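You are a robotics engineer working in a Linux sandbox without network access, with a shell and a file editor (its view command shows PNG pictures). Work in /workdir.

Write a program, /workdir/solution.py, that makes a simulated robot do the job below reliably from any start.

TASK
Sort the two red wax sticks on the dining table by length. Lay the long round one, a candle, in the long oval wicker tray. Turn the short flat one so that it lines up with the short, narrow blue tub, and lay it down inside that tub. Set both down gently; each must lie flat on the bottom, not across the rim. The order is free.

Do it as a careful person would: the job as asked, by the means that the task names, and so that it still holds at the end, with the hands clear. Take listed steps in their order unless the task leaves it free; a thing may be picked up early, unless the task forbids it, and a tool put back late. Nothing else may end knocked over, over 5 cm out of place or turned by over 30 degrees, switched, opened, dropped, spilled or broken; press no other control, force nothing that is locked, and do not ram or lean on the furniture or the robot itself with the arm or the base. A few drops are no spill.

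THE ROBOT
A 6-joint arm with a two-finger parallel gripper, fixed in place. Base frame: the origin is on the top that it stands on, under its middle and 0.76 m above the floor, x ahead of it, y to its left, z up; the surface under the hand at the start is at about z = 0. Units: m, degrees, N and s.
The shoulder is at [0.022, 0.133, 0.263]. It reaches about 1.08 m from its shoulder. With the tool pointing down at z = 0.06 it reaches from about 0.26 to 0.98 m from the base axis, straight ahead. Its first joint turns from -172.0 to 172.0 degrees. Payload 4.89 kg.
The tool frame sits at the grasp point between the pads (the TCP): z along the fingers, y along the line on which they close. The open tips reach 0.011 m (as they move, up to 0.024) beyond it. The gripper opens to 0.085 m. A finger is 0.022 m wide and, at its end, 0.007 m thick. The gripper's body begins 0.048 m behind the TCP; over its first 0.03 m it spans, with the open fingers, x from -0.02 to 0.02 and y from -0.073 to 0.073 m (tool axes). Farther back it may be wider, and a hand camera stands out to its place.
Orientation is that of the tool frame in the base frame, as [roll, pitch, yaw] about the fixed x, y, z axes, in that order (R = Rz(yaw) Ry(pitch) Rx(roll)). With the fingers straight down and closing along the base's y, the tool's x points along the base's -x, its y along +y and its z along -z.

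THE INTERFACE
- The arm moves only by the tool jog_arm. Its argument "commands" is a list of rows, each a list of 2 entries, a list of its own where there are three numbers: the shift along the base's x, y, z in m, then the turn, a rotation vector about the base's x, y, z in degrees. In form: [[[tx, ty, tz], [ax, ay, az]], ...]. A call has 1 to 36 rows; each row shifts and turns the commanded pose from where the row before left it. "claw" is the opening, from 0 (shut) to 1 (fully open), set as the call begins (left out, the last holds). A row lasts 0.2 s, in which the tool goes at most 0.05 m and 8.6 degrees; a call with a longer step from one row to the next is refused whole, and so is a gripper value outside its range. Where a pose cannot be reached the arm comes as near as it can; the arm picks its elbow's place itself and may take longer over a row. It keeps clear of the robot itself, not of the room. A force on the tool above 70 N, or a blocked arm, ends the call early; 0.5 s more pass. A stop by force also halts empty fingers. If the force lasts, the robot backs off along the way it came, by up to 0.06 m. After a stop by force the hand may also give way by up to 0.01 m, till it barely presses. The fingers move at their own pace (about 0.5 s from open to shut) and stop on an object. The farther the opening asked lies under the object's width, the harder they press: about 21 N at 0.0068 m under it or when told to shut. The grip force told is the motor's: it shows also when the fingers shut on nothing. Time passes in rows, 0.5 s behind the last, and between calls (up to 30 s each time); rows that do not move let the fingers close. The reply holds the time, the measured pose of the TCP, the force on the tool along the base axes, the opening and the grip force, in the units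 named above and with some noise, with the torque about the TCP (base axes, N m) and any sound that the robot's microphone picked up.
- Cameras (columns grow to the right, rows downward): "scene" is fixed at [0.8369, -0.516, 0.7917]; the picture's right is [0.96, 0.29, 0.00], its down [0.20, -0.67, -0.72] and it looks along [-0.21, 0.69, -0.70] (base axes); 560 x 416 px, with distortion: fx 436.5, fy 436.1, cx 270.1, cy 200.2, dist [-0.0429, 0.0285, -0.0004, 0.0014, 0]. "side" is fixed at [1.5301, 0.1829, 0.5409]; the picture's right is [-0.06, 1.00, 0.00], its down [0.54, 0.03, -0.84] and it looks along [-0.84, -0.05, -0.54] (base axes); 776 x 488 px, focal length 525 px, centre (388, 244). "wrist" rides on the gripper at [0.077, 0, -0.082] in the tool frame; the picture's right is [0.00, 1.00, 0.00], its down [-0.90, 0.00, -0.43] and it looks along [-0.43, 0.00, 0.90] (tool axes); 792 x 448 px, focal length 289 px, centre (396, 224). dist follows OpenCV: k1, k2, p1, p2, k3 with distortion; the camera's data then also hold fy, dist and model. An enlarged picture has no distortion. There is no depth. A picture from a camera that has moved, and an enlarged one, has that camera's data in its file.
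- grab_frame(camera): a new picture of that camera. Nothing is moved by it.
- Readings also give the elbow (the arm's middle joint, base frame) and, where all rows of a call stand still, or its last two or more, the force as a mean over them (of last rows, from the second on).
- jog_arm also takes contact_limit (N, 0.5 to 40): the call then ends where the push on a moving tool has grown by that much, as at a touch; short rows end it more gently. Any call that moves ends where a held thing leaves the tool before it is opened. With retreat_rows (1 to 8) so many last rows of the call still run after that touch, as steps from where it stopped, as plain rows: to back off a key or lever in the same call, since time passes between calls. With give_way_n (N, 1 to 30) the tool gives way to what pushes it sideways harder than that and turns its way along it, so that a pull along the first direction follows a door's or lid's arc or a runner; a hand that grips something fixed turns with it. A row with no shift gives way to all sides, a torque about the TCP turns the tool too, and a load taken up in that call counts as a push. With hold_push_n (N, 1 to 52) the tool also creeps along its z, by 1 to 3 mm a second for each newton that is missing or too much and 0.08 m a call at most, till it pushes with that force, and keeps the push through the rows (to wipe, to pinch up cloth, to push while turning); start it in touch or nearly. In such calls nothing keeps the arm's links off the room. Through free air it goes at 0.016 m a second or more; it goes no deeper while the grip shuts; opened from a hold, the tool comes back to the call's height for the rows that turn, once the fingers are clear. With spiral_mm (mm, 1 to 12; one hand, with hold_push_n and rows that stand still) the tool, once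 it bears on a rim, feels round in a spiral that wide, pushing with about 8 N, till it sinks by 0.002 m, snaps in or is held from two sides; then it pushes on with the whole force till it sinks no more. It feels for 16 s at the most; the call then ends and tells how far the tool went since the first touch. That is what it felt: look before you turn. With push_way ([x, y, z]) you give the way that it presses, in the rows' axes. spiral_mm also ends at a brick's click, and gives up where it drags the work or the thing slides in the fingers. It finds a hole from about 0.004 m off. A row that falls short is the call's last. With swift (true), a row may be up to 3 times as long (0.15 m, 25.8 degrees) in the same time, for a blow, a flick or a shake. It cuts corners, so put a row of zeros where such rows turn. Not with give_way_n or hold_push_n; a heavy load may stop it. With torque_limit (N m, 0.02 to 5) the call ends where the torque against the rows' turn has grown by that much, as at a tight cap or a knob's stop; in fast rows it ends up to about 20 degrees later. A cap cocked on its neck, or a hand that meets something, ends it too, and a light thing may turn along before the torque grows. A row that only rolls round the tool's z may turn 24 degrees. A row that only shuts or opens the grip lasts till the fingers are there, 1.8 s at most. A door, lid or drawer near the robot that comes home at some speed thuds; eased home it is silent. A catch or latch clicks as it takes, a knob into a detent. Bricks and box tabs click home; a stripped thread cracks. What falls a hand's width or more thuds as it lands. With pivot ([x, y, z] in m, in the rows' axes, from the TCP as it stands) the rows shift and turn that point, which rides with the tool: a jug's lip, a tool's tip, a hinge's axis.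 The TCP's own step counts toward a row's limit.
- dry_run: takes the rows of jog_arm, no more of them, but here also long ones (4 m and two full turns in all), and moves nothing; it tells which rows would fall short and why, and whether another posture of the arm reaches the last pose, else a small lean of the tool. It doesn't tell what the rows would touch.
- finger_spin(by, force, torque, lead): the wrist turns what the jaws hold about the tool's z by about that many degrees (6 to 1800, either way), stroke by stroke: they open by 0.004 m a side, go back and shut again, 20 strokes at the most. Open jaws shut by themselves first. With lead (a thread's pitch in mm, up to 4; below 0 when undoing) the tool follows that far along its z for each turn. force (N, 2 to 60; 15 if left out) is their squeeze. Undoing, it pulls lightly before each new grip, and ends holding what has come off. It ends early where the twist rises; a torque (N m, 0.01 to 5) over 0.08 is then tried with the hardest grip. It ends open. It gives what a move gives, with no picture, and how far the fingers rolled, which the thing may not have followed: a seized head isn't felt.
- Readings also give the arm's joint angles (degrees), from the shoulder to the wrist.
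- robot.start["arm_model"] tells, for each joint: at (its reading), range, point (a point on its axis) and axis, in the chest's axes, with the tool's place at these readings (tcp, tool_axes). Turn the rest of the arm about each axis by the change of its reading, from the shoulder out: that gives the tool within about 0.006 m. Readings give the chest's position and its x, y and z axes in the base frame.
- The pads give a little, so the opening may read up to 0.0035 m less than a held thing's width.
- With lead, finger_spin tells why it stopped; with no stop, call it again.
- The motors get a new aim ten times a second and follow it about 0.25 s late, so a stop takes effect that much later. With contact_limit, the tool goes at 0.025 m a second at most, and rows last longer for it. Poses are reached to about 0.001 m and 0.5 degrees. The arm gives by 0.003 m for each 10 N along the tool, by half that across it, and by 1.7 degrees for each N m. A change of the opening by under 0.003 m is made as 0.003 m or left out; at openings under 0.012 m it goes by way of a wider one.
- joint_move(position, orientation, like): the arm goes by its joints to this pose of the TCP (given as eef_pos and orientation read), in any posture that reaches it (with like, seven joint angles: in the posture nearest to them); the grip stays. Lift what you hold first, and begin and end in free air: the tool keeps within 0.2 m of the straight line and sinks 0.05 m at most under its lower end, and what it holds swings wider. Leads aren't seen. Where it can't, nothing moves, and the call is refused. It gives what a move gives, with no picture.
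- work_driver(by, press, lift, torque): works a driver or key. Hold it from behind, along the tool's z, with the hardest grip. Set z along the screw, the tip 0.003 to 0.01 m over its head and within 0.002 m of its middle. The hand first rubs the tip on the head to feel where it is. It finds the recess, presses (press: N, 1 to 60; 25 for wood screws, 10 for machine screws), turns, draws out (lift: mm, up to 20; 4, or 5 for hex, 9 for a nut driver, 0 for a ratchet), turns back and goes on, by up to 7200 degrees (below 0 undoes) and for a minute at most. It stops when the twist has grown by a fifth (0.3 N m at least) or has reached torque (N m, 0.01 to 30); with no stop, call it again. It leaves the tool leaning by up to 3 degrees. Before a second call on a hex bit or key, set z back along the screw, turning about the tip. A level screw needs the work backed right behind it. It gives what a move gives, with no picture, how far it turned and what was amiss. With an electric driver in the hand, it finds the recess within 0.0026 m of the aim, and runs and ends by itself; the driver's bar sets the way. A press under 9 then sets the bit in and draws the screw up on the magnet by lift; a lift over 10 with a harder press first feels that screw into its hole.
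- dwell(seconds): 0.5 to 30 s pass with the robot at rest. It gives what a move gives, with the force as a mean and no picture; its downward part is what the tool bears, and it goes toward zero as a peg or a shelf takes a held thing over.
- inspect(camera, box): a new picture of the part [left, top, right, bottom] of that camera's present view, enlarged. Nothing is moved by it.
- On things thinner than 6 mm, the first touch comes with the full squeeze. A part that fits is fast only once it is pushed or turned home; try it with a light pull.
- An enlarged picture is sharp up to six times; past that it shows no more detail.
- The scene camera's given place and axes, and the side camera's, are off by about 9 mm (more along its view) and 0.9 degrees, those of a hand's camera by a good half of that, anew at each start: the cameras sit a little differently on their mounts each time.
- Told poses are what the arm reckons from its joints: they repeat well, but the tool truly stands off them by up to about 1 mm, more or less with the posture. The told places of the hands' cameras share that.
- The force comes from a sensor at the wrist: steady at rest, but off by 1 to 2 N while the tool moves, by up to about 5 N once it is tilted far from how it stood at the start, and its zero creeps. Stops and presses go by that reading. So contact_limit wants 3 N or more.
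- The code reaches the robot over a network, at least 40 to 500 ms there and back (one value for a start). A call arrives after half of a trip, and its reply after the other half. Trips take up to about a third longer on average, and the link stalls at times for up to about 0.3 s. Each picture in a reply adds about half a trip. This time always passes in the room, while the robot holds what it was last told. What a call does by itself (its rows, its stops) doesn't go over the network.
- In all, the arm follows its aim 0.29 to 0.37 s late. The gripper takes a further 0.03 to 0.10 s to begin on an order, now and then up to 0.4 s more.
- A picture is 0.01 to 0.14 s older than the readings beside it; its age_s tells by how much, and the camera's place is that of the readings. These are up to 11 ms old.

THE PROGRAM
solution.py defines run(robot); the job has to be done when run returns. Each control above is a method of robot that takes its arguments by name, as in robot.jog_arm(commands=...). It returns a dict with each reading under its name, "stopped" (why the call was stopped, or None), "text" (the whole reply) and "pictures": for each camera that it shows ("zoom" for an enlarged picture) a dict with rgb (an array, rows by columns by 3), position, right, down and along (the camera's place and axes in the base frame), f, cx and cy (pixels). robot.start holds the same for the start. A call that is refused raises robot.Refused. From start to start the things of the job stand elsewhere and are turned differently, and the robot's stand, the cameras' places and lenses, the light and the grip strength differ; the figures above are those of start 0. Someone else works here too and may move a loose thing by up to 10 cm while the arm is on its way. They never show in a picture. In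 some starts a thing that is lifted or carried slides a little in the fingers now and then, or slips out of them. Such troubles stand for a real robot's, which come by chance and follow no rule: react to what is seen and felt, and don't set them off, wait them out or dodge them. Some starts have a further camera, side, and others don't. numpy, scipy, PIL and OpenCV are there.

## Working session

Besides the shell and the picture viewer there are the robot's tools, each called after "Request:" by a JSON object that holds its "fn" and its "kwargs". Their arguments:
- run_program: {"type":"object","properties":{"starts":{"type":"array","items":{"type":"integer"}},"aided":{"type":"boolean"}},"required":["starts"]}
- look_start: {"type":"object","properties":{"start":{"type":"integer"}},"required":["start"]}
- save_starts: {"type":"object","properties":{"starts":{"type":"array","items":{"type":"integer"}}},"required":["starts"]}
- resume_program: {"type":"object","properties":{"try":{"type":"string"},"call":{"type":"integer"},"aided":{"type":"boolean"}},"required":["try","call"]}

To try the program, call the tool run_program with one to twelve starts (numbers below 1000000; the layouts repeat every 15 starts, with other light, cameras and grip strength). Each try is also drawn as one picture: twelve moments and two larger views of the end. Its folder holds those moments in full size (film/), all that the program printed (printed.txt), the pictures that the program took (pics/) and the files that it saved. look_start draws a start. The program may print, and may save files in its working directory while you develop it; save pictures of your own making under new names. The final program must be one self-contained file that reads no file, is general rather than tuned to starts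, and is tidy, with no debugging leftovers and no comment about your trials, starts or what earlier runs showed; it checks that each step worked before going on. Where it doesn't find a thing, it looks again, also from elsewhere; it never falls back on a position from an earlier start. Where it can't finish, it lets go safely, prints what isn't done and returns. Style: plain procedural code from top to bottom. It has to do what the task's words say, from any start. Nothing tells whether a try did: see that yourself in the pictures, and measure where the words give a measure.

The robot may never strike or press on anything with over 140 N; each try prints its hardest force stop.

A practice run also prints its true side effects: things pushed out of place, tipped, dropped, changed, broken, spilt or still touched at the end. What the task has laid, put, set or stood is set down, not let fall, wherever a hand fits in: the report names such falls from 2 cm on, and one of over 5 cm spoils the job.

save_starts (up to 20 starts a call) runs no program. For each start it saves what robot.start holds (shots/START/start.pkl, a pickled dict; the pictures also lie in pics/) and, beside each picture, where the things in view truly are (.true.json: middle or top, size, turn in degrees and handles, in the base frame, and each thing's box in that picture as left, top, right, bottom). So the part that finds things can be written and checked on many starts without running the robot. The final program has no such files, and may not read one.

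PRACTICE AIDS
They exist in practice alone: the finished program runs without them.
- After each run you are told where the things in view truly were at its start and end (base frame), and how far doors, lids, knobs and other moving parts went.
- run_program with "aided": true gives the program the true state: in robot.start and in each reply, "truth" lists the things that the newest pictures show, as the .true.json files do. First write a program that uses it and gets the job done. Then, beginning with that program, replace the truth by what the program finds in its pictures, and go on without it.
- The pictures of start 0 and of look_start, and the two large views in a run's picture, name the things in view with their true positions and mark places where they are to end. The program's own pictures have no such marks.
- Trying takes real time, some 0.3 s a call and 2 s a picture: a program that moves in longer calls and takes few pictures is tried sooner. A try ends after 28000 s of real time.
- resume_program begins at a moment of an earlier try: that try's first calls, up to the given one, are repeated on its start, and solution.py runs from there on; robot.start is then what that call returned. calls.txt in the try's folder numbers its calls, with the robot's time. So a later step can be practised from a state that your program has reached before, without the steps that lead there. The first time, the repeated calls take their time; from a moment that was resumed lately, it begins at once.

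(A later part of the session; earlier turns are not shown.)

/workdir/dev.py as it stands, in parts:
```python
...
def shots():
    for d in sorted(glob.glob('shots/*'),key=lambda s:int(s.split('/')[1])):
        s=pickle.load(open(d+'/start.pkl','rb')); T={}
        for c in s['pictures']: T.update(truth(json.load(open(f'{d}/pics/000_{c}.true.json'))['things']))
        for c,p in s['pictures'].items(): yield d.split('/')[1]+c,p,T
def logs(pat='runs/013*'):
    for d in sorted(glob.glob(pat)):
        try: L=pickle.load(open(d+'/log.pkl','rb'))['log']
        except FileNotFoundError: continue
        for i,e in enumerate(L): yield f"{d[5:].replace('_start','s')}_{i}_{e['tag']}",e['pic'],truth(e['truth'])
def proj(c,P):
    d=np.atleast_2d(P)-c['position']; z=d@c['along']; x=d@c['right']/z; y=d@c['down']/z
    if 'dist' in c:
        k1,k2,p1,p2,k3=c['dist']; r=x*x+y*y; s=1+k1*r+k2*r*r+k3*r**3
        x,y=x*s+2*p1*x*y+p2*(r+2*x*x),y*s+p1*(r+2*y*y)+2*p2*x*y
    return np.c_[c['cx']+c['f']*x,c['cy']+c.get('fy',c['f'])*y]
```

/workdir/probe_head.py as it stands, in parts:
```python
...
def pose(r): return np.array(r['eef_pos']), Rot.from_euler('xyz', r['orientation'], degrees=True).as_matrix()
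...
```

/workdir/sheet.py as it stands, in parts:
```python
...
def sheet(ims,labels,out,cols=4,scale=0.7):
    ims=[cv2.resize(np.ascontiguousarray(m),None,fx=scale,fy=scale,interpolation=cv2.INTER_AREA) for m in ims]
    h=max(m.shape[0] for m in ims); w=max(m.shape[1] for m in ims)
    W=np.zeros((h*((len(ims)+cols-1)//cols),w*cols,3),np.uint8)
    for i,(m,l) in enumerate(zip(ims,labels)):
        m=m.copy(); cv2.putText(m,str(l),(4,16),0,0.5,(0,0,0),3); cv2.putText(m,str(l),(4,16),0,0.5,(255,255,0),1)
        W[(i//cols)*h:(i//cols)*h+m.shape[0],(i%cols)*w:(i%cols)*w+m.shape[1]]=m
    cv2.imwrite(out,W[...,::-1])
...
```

View /workdir/pics/sheet.png

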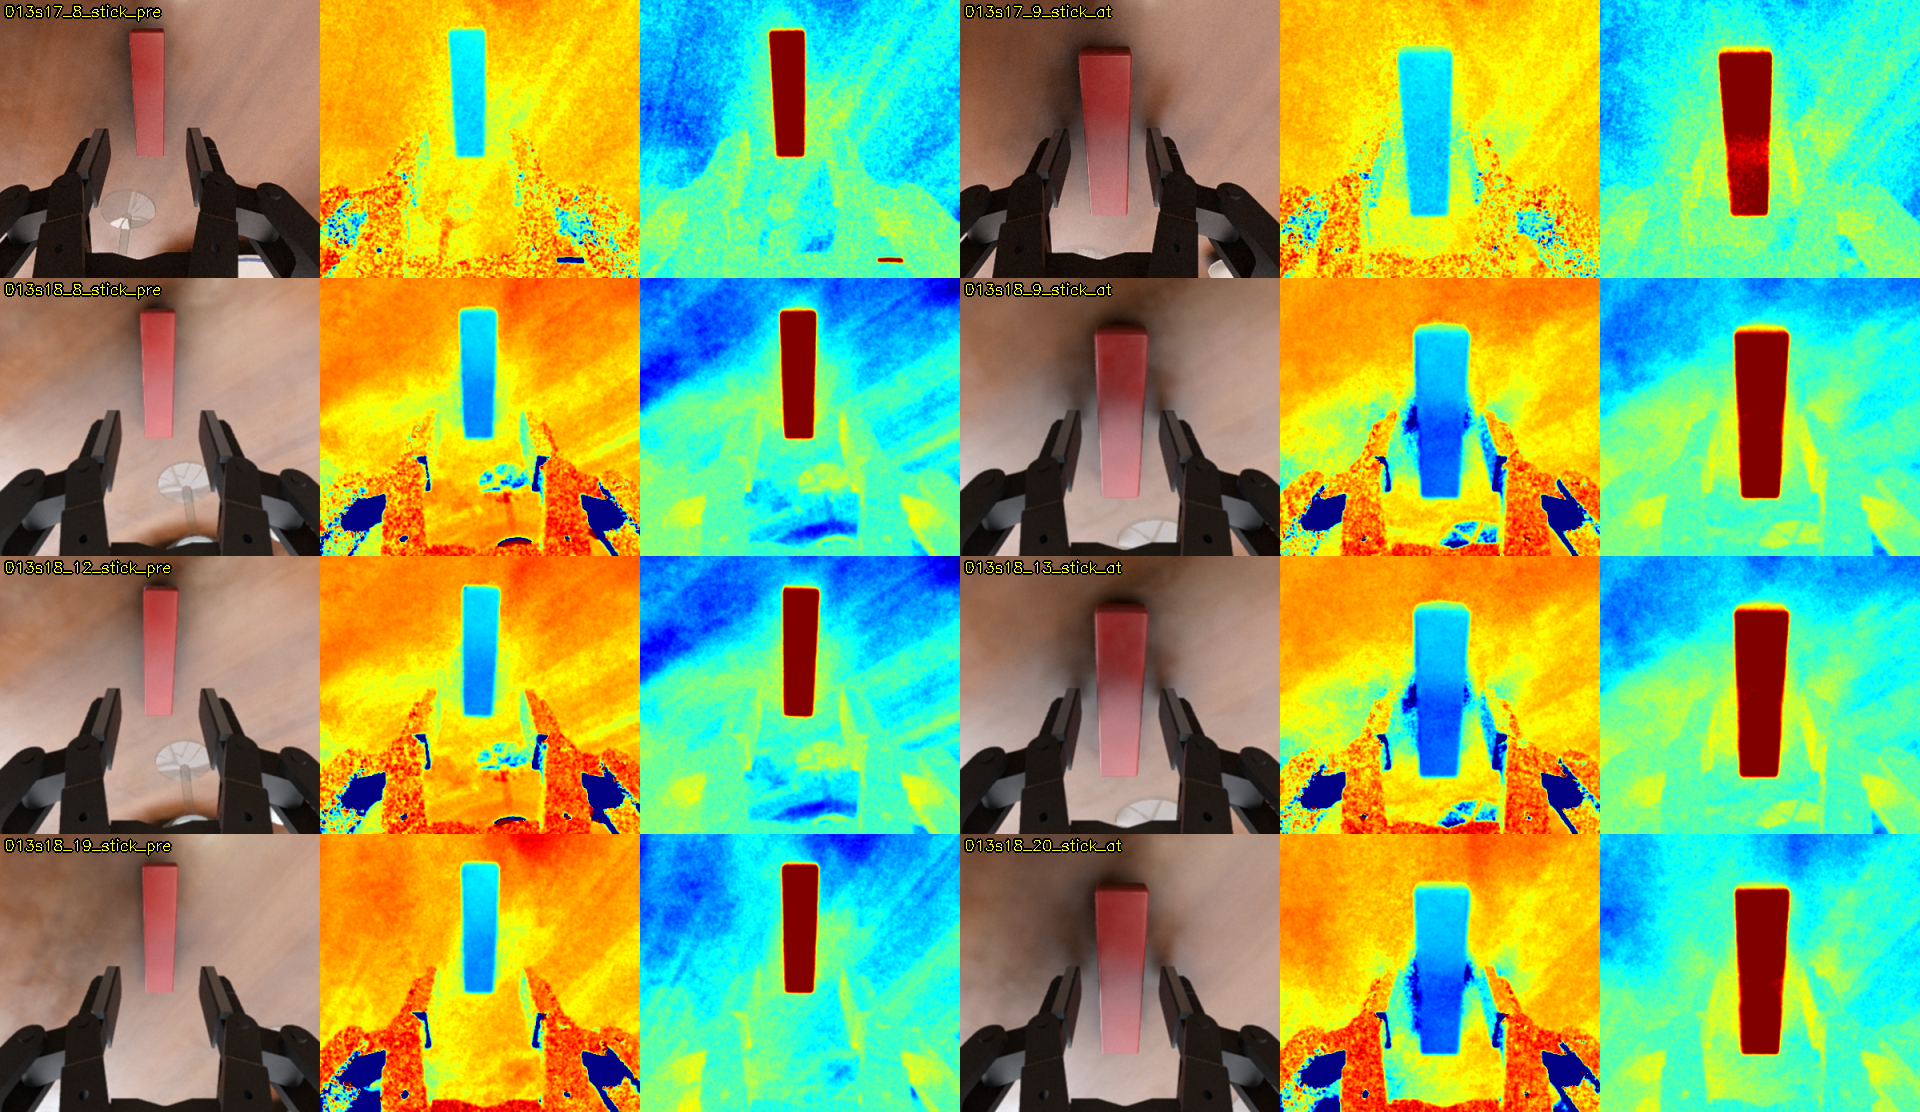

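```bash
cd /workdir && python - <<'E'
from dev import *; from sheet import sheet
import itertools
ims=[];ls=[]
for n,p,T in itertools.chain(shots(),logs()):
    if 'glass' not in T: continue
    u,v=proj(p,T['glass'][:3])[0]; im=p['rgb']
    if not(30<u<im.shape[1]-30 and 30<v<im.shape[0]-60): continue
    d=(T['glass'][:3]-p['position'])@p['along']
    if d<0.1: continue
    s=p['f']/d*0.3
    c=cv2.getRectSubPix(im,(int(s),int(s)),(u,v)); ims.append(cv2.resize(c,(200,200),interpolation=cv2.INTER_CUBIC)); ls.append(n)
print(len(ims)); sheet(ims[:70],ls,'pics/sheet.png',10,1)
E
```

```text
38
```

View /workdir/pics/sheet.png

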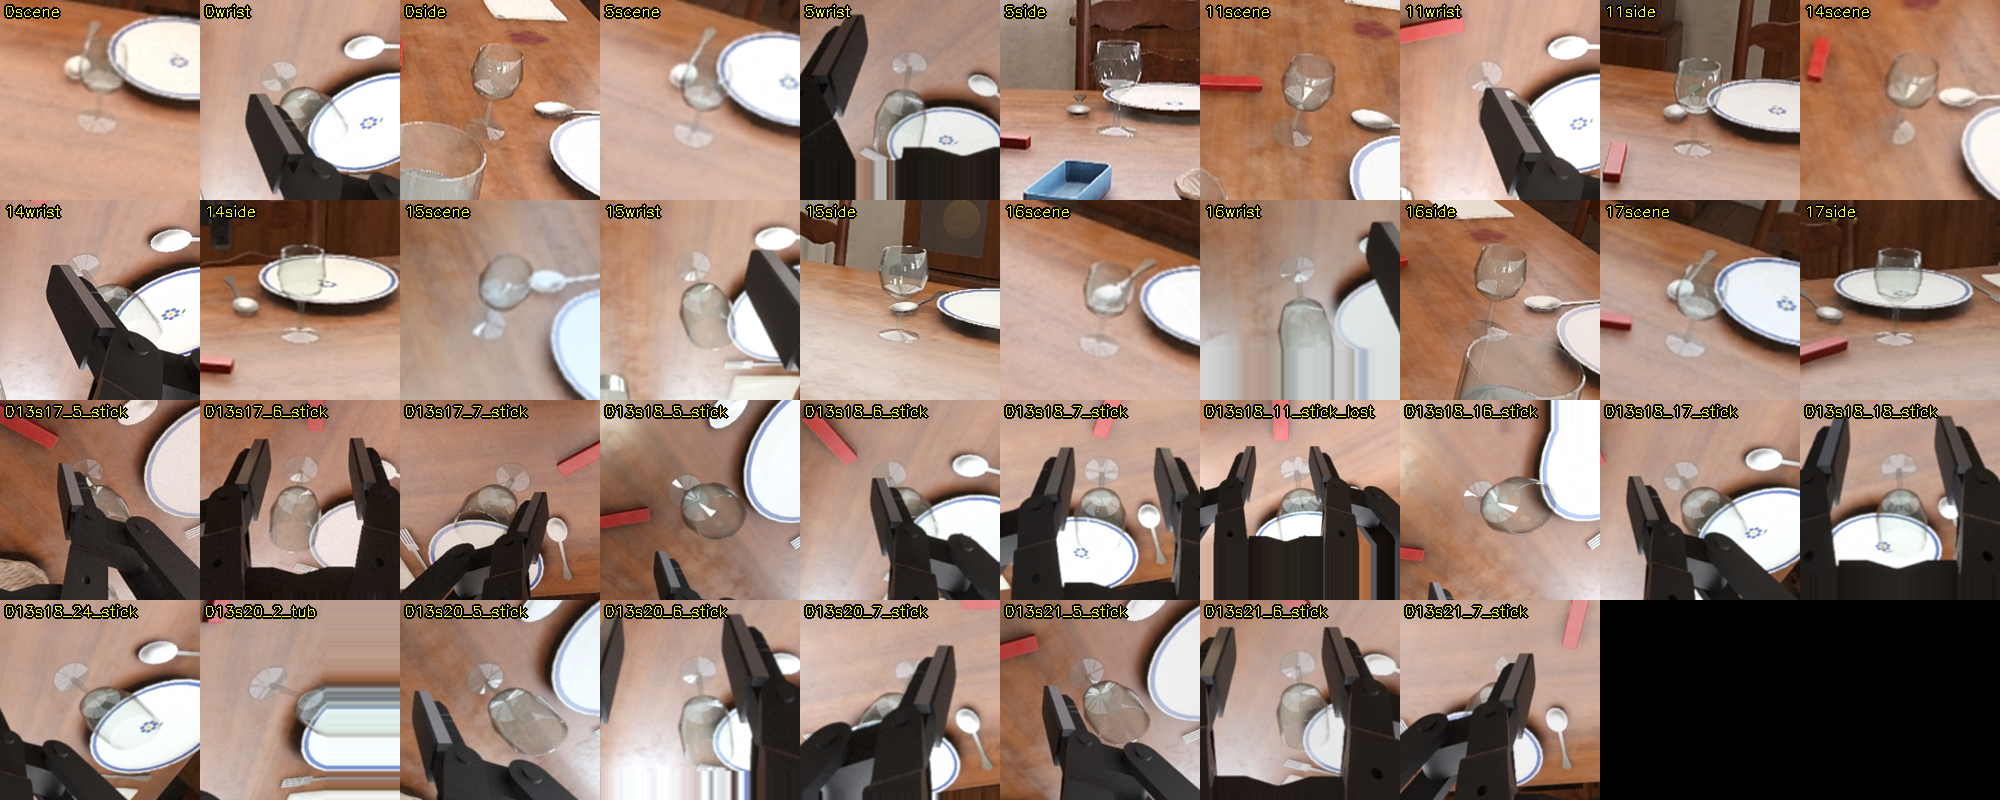

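```bash
cd /workdir && cat > see.py <<'E'
import cv2
import numpy as np
from scipy.optimize import least_squares
from scipy.spatial.transform import Rotation

# Length, width and height of the things of the job, in m.
SIZE = {"candle": (0.19, 0.022, 0.022), "stick": (0.11, 0.025, 0.016),
        "tub": (0.15, 0.06, 0.03), "tray": (0.352, 0.209, 0.027)}
FINGER_ROW = 255  # the fingers stand in the wrist picture below this row


def wrap(angle, period=360):
    return (angle + period / 2) % period - period / 2


def axes(yaw, tilt=0.0):
    """Axes of a thing whose length points to yaw and rises by tilt."""
    return Rotation.from_euler("ZY", [yaw, -tilt], degrees=True).as_matrix()


def project(pic, points):
    d = np.atleast_2d(points) - pic["position"]
    depth = np.maximum(d @ pic["along"], 1e-3)
    return np.c_[pic["cx"] + pic["f"] * (d @ pic["right"]) / depth,
                 pic["cy"] + pic["f"] * (d @ pic["down"]) / depth]


def on_plane(pic, pixels, z):
    """Where the rays through these pixels meet the level plane at height z."""
    x, y = ((np.atleast_2d(pixels) - [pic["cx"], pic["cy"]]) / pic["f"]).T
    rays = np.outer(x, pic["right"]) + np.outer(y, pic["down"]) + pic["along"]
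    return pic["position"] + rays * ((z - pic["position"][2]) / np.minimum(rays[:, 2], -1e-3))[:, None]


def prepare(raw, camera):
    pic = {key: np.array(raw[key], float) for key in ("position", "right", "down", "along", "f", "cx", "cy")}
    rgb = np.asarray(raw["rgb"], np.uint8)
    if raw.get("dist") is not None:
        lens = np.array([[raw["f"], 0, raw["cx"]], [0, raw.get("fy", raw["f"]), raw["cy"]], [0, 0, 1]])
        ideal = np.array([[raw["f"], 0, raw["cx"]], [0, raw["f"], raw["cy"]], [0, 0, 1]])
        rgb = cv2.undistort(rgb, lens, np.array(raw["dist"], float), None, ideal)
    pic["rgb"] = cv2.GaussianBlur(rgb.astype(np.float32), (0, 0), 0.8)
    pic["clear"] = np.zeros(rgb.shape[:2], bool)
    pic["clear"][2:-2, 2:-2] = True
    if camera == "wrist":
        pic["clear"][FINGER_ROW:] &= pic["rgb"][FINGER_ROW:].max(axis=2) > 75
        pic["clear"] = cv2.erode(pic["clear"].astype(np.uint8), np.ones((5, 5))) > 0
    return pic


def colour_mask(pic, kind):
    r, g, b = pic["rgb"].transpose(2, 0, 1)
    if kind == "tub":
        mask = (np.minimum(b - r, 3 * (g - r)) / (b + 30) > 0.06)
    else:
        red = (r - g - 3 * np.maximum(g - b, 0)) / (r + 30)
        mask = (red > 0.11) & (red > 0.4 * cv2.dilate(red, np.ones((5, 5)))) & (b < r)
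    return cv2.morphologyEx(mask.astype(np.uint8), cv2.MORPH_OPEN, np.ones((2, 2)), anchor=(0, 0)) if 0 else mask.astype(np.uint8)


def corners(kind, radius=0.008):
    """Points whose convex hull is the thing, about its middle."""
    half = np.array(SIZE[kind]) / 2
    turn = np.radians(np.arange(7.5, 360, 15))
    c, s = np.cos(turn), np.sin(turn)
    if kind == "candle":
        return np.vstack([np.c_[0 * c + end, c, s] for end in (-1, 1)]) * half
    radius = radius if kind == "tub" else 0.001
    ring = np.c_[np.sign(c) * (half[0] - radius) + radius * c, np.sign(s) * (half[1] - radius) + radius * s]
    return np.vstack([np.c_[ring, 0 * c + z] for z in (-half[2], half[2])])


def silhouette(pic, kind, pose):
    points = pose[:3] + corners(kind) @ axes(*pose[3:5]).T
    pixels = project(pic, points)
    return pixels[cv2.convexHull(pixels.astype(np.float32), returnPoints=False)[:, 0]]


def outside(polygon, pixels):
    """Signed distance of pixels from a convex polygon."""
    side = np.roll(polygon, -1, axis=0) - polygon
    normal = np.c_[side[:, 1], -side[:, 0]] / (np.linalg.norm(side, axis=1)[:, None] + 1e-9)
    return (pixels @ normal.T - (polygon * normal).sum(axis=1)).max(axis=1)


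def fit(pic, kind, edge, guess, free):
    slack = np.array([1, 1, 0.02 if free else 1e-4, 300, 15 if free and kind != "tub" else 0.05, 0.7])
    start = np.r_[guess, -0.5]
    weight = np.sqrt(40 / len(edge))

    def misfit(p):
        d = outside(silhouette(pic, kind, p), edge) - p[5]
        return np.r_[weight * d / (1 + (d / soft) ** 2) ** 0.3, (p - start) / slack]

    p = start
    for soft in (8, 1):
        p = least_squares(misfit, p, x_scale=[1e-3, 1e-3, 1e-3, 1, 1, 1], max_nfev=25, ftol=1e-4).x
    return p


def find(pic, kind, free=False, z=None):
    z = SIZE[kind][2] / 2 if z is None else z
    mask = colour_mask(pic, kind)
    found = []
    for contour in cv2.findContours(mask, cv2.RETR_EXTERNAL, cv2.CHAIN_APPROX_NONE)[0]:
        edge = contour[:, 0]
        if cv2.contourArea(contour) < 25:
            continue
        flat = on_plane(pic, edge, z)[:, :2]
        middle, (length, width), yaw = cv2.minAreaRect(flat.astype(np.float32))
        if length < width:
            length, width, yaw = width, length, yaw + 90
        if not (0.4 < length / SIZE[kind][0] < 1.9 and 0.4 < width / SIZE[kind][1] < 3.5 and np.hypot(*middle) < 1.4):
            continue
        edge = edge[pic["clear"][edge[:, 1], edge[:, 0]]].astype(float)
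        if len(edge) < 20:
            continue
        p = fit(pic, kind, edge[::1 + len(edge) // 300], np.array([*middle, z, yaw, 0]), free)
        seen, model = np.zeros_like(mask), np.zeros_like(mask)
        cv2.drawContours(seen, [contour], 0, 1, -1)
        polygon = silhouette(pic, kind, p)
        cv2.fillConvexPoly(model, np.round(polygon * 16).astype(np.int32), 1, shift=4)
        both, either = ((seen & model) > 0)[pic["clear"]].sum(), ((seen | model) > 0)[pic["clear"]].sum()
        found.append((both / either, both / cv2.contourArea(polygon.astype(np.float32)), p))
    return sorted(found, key=lambda f: -f[0])
E
cat > t_see.py <<'E'
import sys,time,itertools
from dev import *; import see
src=shots() if sys.argv[1]=='shots' else logs(sys.argv[1])
for n,p,T in src:
    cam='scene' if 'scene' in n else 'side' if 'side' in n else 'wrist'
    pic=see.prepare(p,cam); out=[]; t0=time.time()
    for k in('stick','candle','tub'):
        free=cam=='wrist' and sys.argv[1]!='shots'
        F=see.find(pic,k,free,z=T[k][2] if k in T and 'held' in n+'' or k in T and 'hover' in n else None); s=k[:2]
        for iou,vis,q in F[:2]:
            if iou<0.5: continue
            if k in T:
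                e=(q[:3]-T[k][:3])*1000; s+=f" [{iou:.2f} {vis:.1f} {e[0]:.0f},{e[1]:.0f},{e[2]:.0f} y{see.wrap(q[3]-T[k][3],180):.1f}"+(f" t{q[4]:.1f}" if free else "")+f" b{q[5]:.1f}]"
            else: s+=f" [?{iou:.2f} {vis:.1f} {q[0]:.2f},{q[1]:.2f}]"
        out.append(s)
    print(n,' | '.join(out),f"{time.time()-t0:.1f}s")
E
python t_see.py shots | grep -v wrist
```

```text
0scene st [0.77 0.9 -11,35,0 y-0.2 b-1.0] | ca [0.96 1.1 -10,26,0 y-0.3 b-0.0] [0.57 0.7 -43,371,0 y67.5 b-0.1] | tu [0.90 0.9 -6,23,0 y-0.6 b-1.3] 0.1s
0side st [0.83 0.9 -26,-8,-0 y0.1 b-0.6] [0.53 0.9 6,-353,0 y-65.9 b-0.6] | ca [0.92 1.0 -22,-11,0 y0.0 b-0.3] [0.57 0.7 -55,330,0 y68.3 b-0.0] | tu [0.90 0.9 -20,-11,-0 y0.4 b-1.0] 0.1s
1scene st [0.81 0.9 -13,12,-0 y1.6 b-0.8] [0.51 0.8 -12,-379,0 y-82.6 b-1.4] | ca [0.87 1.0 -5,6,-0 y1.0 b-0.5] [0.52 0.6 0,397,0 y87.4 b0.3] | tu [0.89 0.9 -6,9,-0 y0.4 b-1.3] 0.2s
1side st [0.91 0.9 6,-21,0 y0.7 b-1.0] [0.52 0.9 0,-434,0 y-84.7 b-1.1] | ca [0.92 1.0 10,-39,0 y1.1 b-0.5] [0.55 0.6 13,365,0 y87.0 b1.6] | tu [0.95 1.0 20,-37,-0 y0.5 b-0.6] 0.1s
2scene st [0.87 1.0 -2,6,0 y0.5 b-0.6] [0.54 0.9 -258,-431,0 y-56.0 b-1.0] | ca [0.93 1.0 -13,4,-0 y-0.1 b-0.3] [0.53 0.6 250,436,0 y55.4 b0.6] | tu [0.94 1.0 -7,2,0 y-0.9 b-0.7] [0.79 0.9 -1495,-281,0 y72.5 b0.8] 0.2s
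2side st [0.84 0.9 11,6,-0 y0.7 b-0.8] | ca [0.87 0.9 9,3,-0 y0.2 b-0.9] [0.54 0.6 263,431,0 y55.7 b-0.4] | tu [0.90 0.9 11,8,-0 y0.0 b-1.5] 0.1s
3scene st [0.71 0.8 38,2,-0 y1.4 b-1.1] [0.56 0.8 -369,-287,0 y-77.5 b-0.8] | ca [0.80 1.0 51,12,-0 y-0.2 b-0.4] [0.54 0.6 465,299,0 y76.3 b0.0] | tu [0.84 0.9 38,10,-0 y0.8 b-1.3] [0.70 0.8 -1275,-9,-0 y60.6 b-1.3] 0.1s
3side st [0.85 0.9 6,-3,-0 y1.3 b-0.8] | ca [0.86 1.0 2,-0,-0 y-0.5 b-0.6] [0.56 0.6 434,289,0 y75.9 b-0.2] | tu [0.90 0.9 3,-1,-0 y-0.1 b-1.3] 0.1s
4scene st [0.72 0.8 -10,11,-0 y-0.1 b-1.0] | ca [0.79 1.0 -20,7,-0 y-0.7 b-0.5] [0.52 0.6 248,459,0 y46.5 b-0.1] | tu [0.92 1.0 -12,6,-0 y0.1 b-0.6] [0.69 1.2 -1469,39,0 y-3.7 b1.4] 0.1s
4side st [0.80 1.0 -6,19,-0 y0.9 b-0.6] [0.55 0.9 -275,-438,0 y-48.6 b-0.8] | ca [0.93 1.0 -11,11,-0 y-0.1 b-0.5] [0.57 0.7 253,458,0 y46.8 b-0.1] | tu [0.92 1.0 -4,11,0 y0.5 b-1.0] 0.1s
5scene st [0.82 0.9 3,-1,0 y-0.9 b-0.7] [0.53 0.9 -466,-131,0 y-59.6 b-0.9] | ca [0.93 1.1 4,5,-0 y-0.8 b-0.2] [0.53 0.6 468,127,0 y57.0 b0.2] | tu [0.91 1.0 2,2,-0 y-0.3 b-0.8] [0.65 0.6 164,1591,-0 y42.5 b-1.6] 0.1s
5side st | ca [0.96 1.1 28,23,0 y-1.0 b-0.0] | tu [0.98 1.0 51,24,0 y-0.7 b-0.2] 0.1s
6scene st [0.85 1.0 -16,20,0 y-0.5 b-0.7] | ca [0.87 1.0 -30,10,0 y-0.9 b-0.5] [0.56 0.7 299,364,0 y35.5 b0.1] | tu [0.99 1.0 -14,2,0 y-0.2 b-0.0] 0.1s
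6side st [0.82 0.9 -16,-2,0 y-0.3 b-1.2] | ca [0.91 1.0 -27,-10,-0 y-0.6 b-0.4] [0.54 0.6 302,345,0 y35.6 b-0.5] | tu [0.96 1.0 -20,-12,0 y0.6 b-0.2] 0.1s
7scene st [0.85 0.9 4,-2,-0 y0.6 b-1.0] [0.53 0.5 -109,242,0 y88.1 b-0.1] | ca [0.88 1.0 7,3,-0 y0.5 b-0.5] [0.52 0.6 -46,406,0 y29.7 b0.6] | tu [0.88 0.9 5,2,-0 y0.6 b-1.0] [0.80 1.1 -1073,-452,0 y-75.6 b0.8] 0.1s
7side st [0.77 0.8 -26,7,0 y-0.7 b-1.1] | ca [0.81 0.9 -19,1,-0 y0.7 b-0.5] [0.57 0.6 -69,414,0 y26.9 b-0.3] | tu [0.94 1.0 -15,-1,0 y0.6 b-0.8] 0.1s
8scene st [0.75 0.9 -13,22,-0 y1.1 b-0.9] | ca [0.85 1.0 -13,13,-0 y-0.2 b-0.4] [0.53 0.6 155,454,0 y-11.1 b0.1] | tu [0.94 1.0 -11,12,0 y0.2 b-0.6] [0.79 1.0 -1556,235,0 y34.3 b0.7] 0.2s
8side st [0.81 0.9 -0,-2,-0 y-0.0 b-1.0] [0.53 1.0 -172,-443,0 y12.6 b-0.5] | ca [0.89 1.0 0,-4,0 y-0.4 b-0.4] [0.55 0.6 171,434,0 y-12.2 b-0.2] | tu [0.91 0.9 -1,-3,-0 y0.7 b-1.1] 0.2s
9scene st [0.87 1.0 12,-3,-0 y-0.3 b-0.5] [0.53 0.8 -297,-393,0 y-8.5 b-0.8] | ca [0.82 1.0 13,6,-0 y-0.4 b-0.4] [0.55 0.6 329,394,0 y6.7 b0.0] | tu [0.92 0.7 -1112,-687,-0 y3.2 b0.3] [0.90 1.0 10,0,-0 y-1.6 b-0.7] 0.3s
9side st [0.86 0.9 -24,23,0 y-0.6 b-1.0] | ca [0.96 1.1 -40,16,0 y-0.9 b-0.1] [0.57 0.6 298,417,0 y7.1 b0.4] | tu [0.97 1.0 -28,8,0 y-2.3 b-0.3] 0.1s
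10scene st [0.92 1.0 -1,-22,0 y1.4 b-0.6] | ca [0.97 1.1 1,-31,0 y0.9 b-0.1] [0.52 0.6 160,243,0 y-22.7 b1.5] | tu [0.95 1.0 4,-31,-0 y1.4 b-0.5] [0.73 0.2 -1103,-463,0 y62.3 b-0.5] 0.1s
10side st [0.90 1.0 -13,22,-0 y0.2 b-0.7] | ca [0.93 1.0 -12,15,-0 y-0.1 b-0.4] [0.54 0.6 146,279,0 y-21.4 b0.3] | tu [0.93 1.0 -10,15,-0 y0.7 b-1.0] 0.1s
11scene st [0.81 0.9 5,4,-0 y0.7 b-1.0] | ca [0.89 1.0 6,8,-0 y-0.1 b-0.3] [0.53 0.6 146,339,0 y-77.4 b0.2] | tu [0.87 0.9 6,7,-0 y-0.9 b-1.1] 0.1s
11side st [0.84 0.9 4,-24,-0 y0.5 b-0.8] [0.52 0.8 -131,-344,0 y81.6 b-1.4] | ca [0.90 1.0 3,-13,-0 y-0.0 b-0.7] [0.54 0.6 144,302,0 y-76.8 b0.4] | tu [0.88 0.9 1,-9,-0 y-0.6 b-2.2] 0.1s
12scene st [0.78 0.9 27,6,-0 y-0.6 b-0.9] [0.57 0.8 -216,-430,0 y15.7 b-1.1] | ca [0.80 0.9 31,21,-0 y-0.5 b-0.6] [0.53 0.6 287,456,0 y-17.4 b-0.1] | tu [0.83 0.9 24,11,-0 y-0.9 b-1.7] [0.58 0.7 -1647,-225,-0 y76.9 b-1.5] 0.1s
12side st [0.87 0.9 7,2,0 y0.1 b-1.1] [0.54 0.9 -249,-459,0 y16.7 b-0.9] | ca [0.94 1.0 10,-2,-0 y-0.5 b-0.4] [0.53 0.6 258,457,0 y-17.0 b1.4] | tu [0.86 0.9 12,-1,-0 y0.2 b-1.7] 0.1s
13scene st [0.88 1.0 -13,7,-0 y1.1 b-0.4] [0.52 0.9 -181,-416,0 y11.4 b-1.0] | ca [0.97 1.1 -10,-2,-0 y0.2 b-0.1] [0.53 0.7 159,413,0 y-11.0 b0.6] | tu [0.98 1.0 -8,3,-0 y0.9 b-0.3] [0.67 0.3 -925,-40,-0 y47.7 b-2.1] 0.2s
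13side st [0.84 0.9 -26,35,-0 y-0.5 b-0.8] | ca [0.95 1.0 -39,22,0 y-0.7 b-0.2] [0.55 0.6 153,436,0 y-13.8 b-0.4] | tu [0.96 1.0 -19,17,0 y-0.5 b-0.5] 0.1s
14scene st [0.80 0.9 -4,9,-0 y-0.4 b-0.6] | ca [0.89 1.0 2,6,-0 y0.2 b-0.3] [0.55 0.6 110,452,0 y-29.1 b-0.1] | tu [0.89 0.9 1,7,-0 y0.4 b-0.8] 0.1s
14side st [0.73 0.8 5,19,0 y-0.8 b-1.4] [0.50 0.8 -115,-433,0 y28.8 b-1.8] | ca [0.95 1.0 1,8,-0 y-0.5 b-0.4] | tu [0.89 0.9 3,8,-0 y-0.6 b-1.4] 0.1s
15scene st [0.75 0.9 -5,-2,-0 y0.1 b-0.8] [0.51 0.9 25,-341,0 y-68.5 b-0.7] | ca [0.93 1.1 -6,-2,-0 y-0.1 b-0.2] [0.54 0.7 -36,336,0 y68.0 b-0.1] | tu [0.96 1.0 -6,-4,-0 y0.1 b-0.3] [0.77 0.9 385,662,-0 y14.9 b-0.7] 0.1s
15side st [0.80 0.9 -15,29,0 y-0.5 b-1.0] | ca [0.93 1.0 -11,21,-0 y0.3 b-0.5] [0.54 0.6 -44,360,-0 y67.9 b-0.6] | tu [0.89 0.9 -11,21,-0 y-0.5 b-1.6] 0.1s
16scene st [0.85 0.9 22,-12,-0 y-0.4 b-0.6] | ca [0.84 0.9 15,-5,-0 y0.2 b-0.7] | tu [0.85 0.9 14,-5,-0 y-0.3 b-1.6] 0.2s
16side st [0.85 0.9 -25,-1,-0 y0.3 b-0.8] | ca [0.96 1.0 -22,-8,-0 y0.8 b-0.2] [0.56 0.6 -9,387,0 y86.3 b0.1] | tu [0.93 1.0 -19,-5,-0 y0.5 b-0.8] 0.1s
17scene st [0.87 1.0 5,-26,0 y-1.4 b-0.6] [0.56 0.9 -242,-449,0 y-55.1 b-0.9] | ca [0.91 1.0 -0,-12,-0 y0.0 b-0.4] [0.53 0.6 257,404,0 y53.7 b0.4] | tu [0.90 0.9 1,-17,-0 y-1.0 b-1.2] [0.73 1.0 -966,1017,0 y23.9 b0.2] 0.2s
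17side st [0.81 0.9 1,15,-0 y0.3 b-1.0] [0.51 0.8 -246,-421,0 y-54.0 b-1.8] | ca [0.95 1.0 -1,9,0 y0.0 b-0.4] [0.55 0.6 249,441,0 y53.9 b-0.3] | tu [0.92 1.0 6,12,-0 y-0.9 b-1.0] 0.2s
18scene st [0.74 0.9 8,20,-0 y0.1 b-1.0] [0.56 0.9 -411,-269,0 y-78.4 b-0.6] | ca [0.78 1.0 17,29,-0 y-0.2 b-0.3] [0.52 0.6 434,318,0 y75.2 b0.2] | tu [0.89 0.9 5,25,-0 y0.1 b-0.8] [0.53 0.8 -638,-115,0 y-88.9 b0.9] 0.2s
18side st [0.90 1.0 -10,32,0 y0.9 b-0.5] | ca [0.88 1.0 -15,17,0 y0.2 b-0.6] [0.56 0.7 416,323,0 y75.7 b0.3] | tu [0.97 1.0 -7,22,-0 y0.6 b-0.2] 0.1s
19scene st [0.82 0.9 -3,-6,-0 y0.8 b-0.7] [0.55 0.9 -252,-447,0 y-46.1 b-0.8] | ca [0.84 1.0 1,-6,-0 y0.3 b-0.5] [0.51 0.6 255,442,0 y47.8 b0.5] | tu [0.91 0.8 -918,-802,0 y38.1 b0.3] [0.88 0.9 -1,-2,0 y0.7 b-0.9] 0.2s
19side st [0.86 1.0 5,5,-0 y1.5 b-0.7] [0.54 0.9 -249,-448,0 y-48.2 b-0.6] | ca [0.88 1.0 16,-2,-0 y1.1 b-0.7] [0.56 0.7 267,447,0 y47.3 b0.4] | tu [0.90 0.9 6,3,-0 y0.1 b-1.3] 0.1s
```

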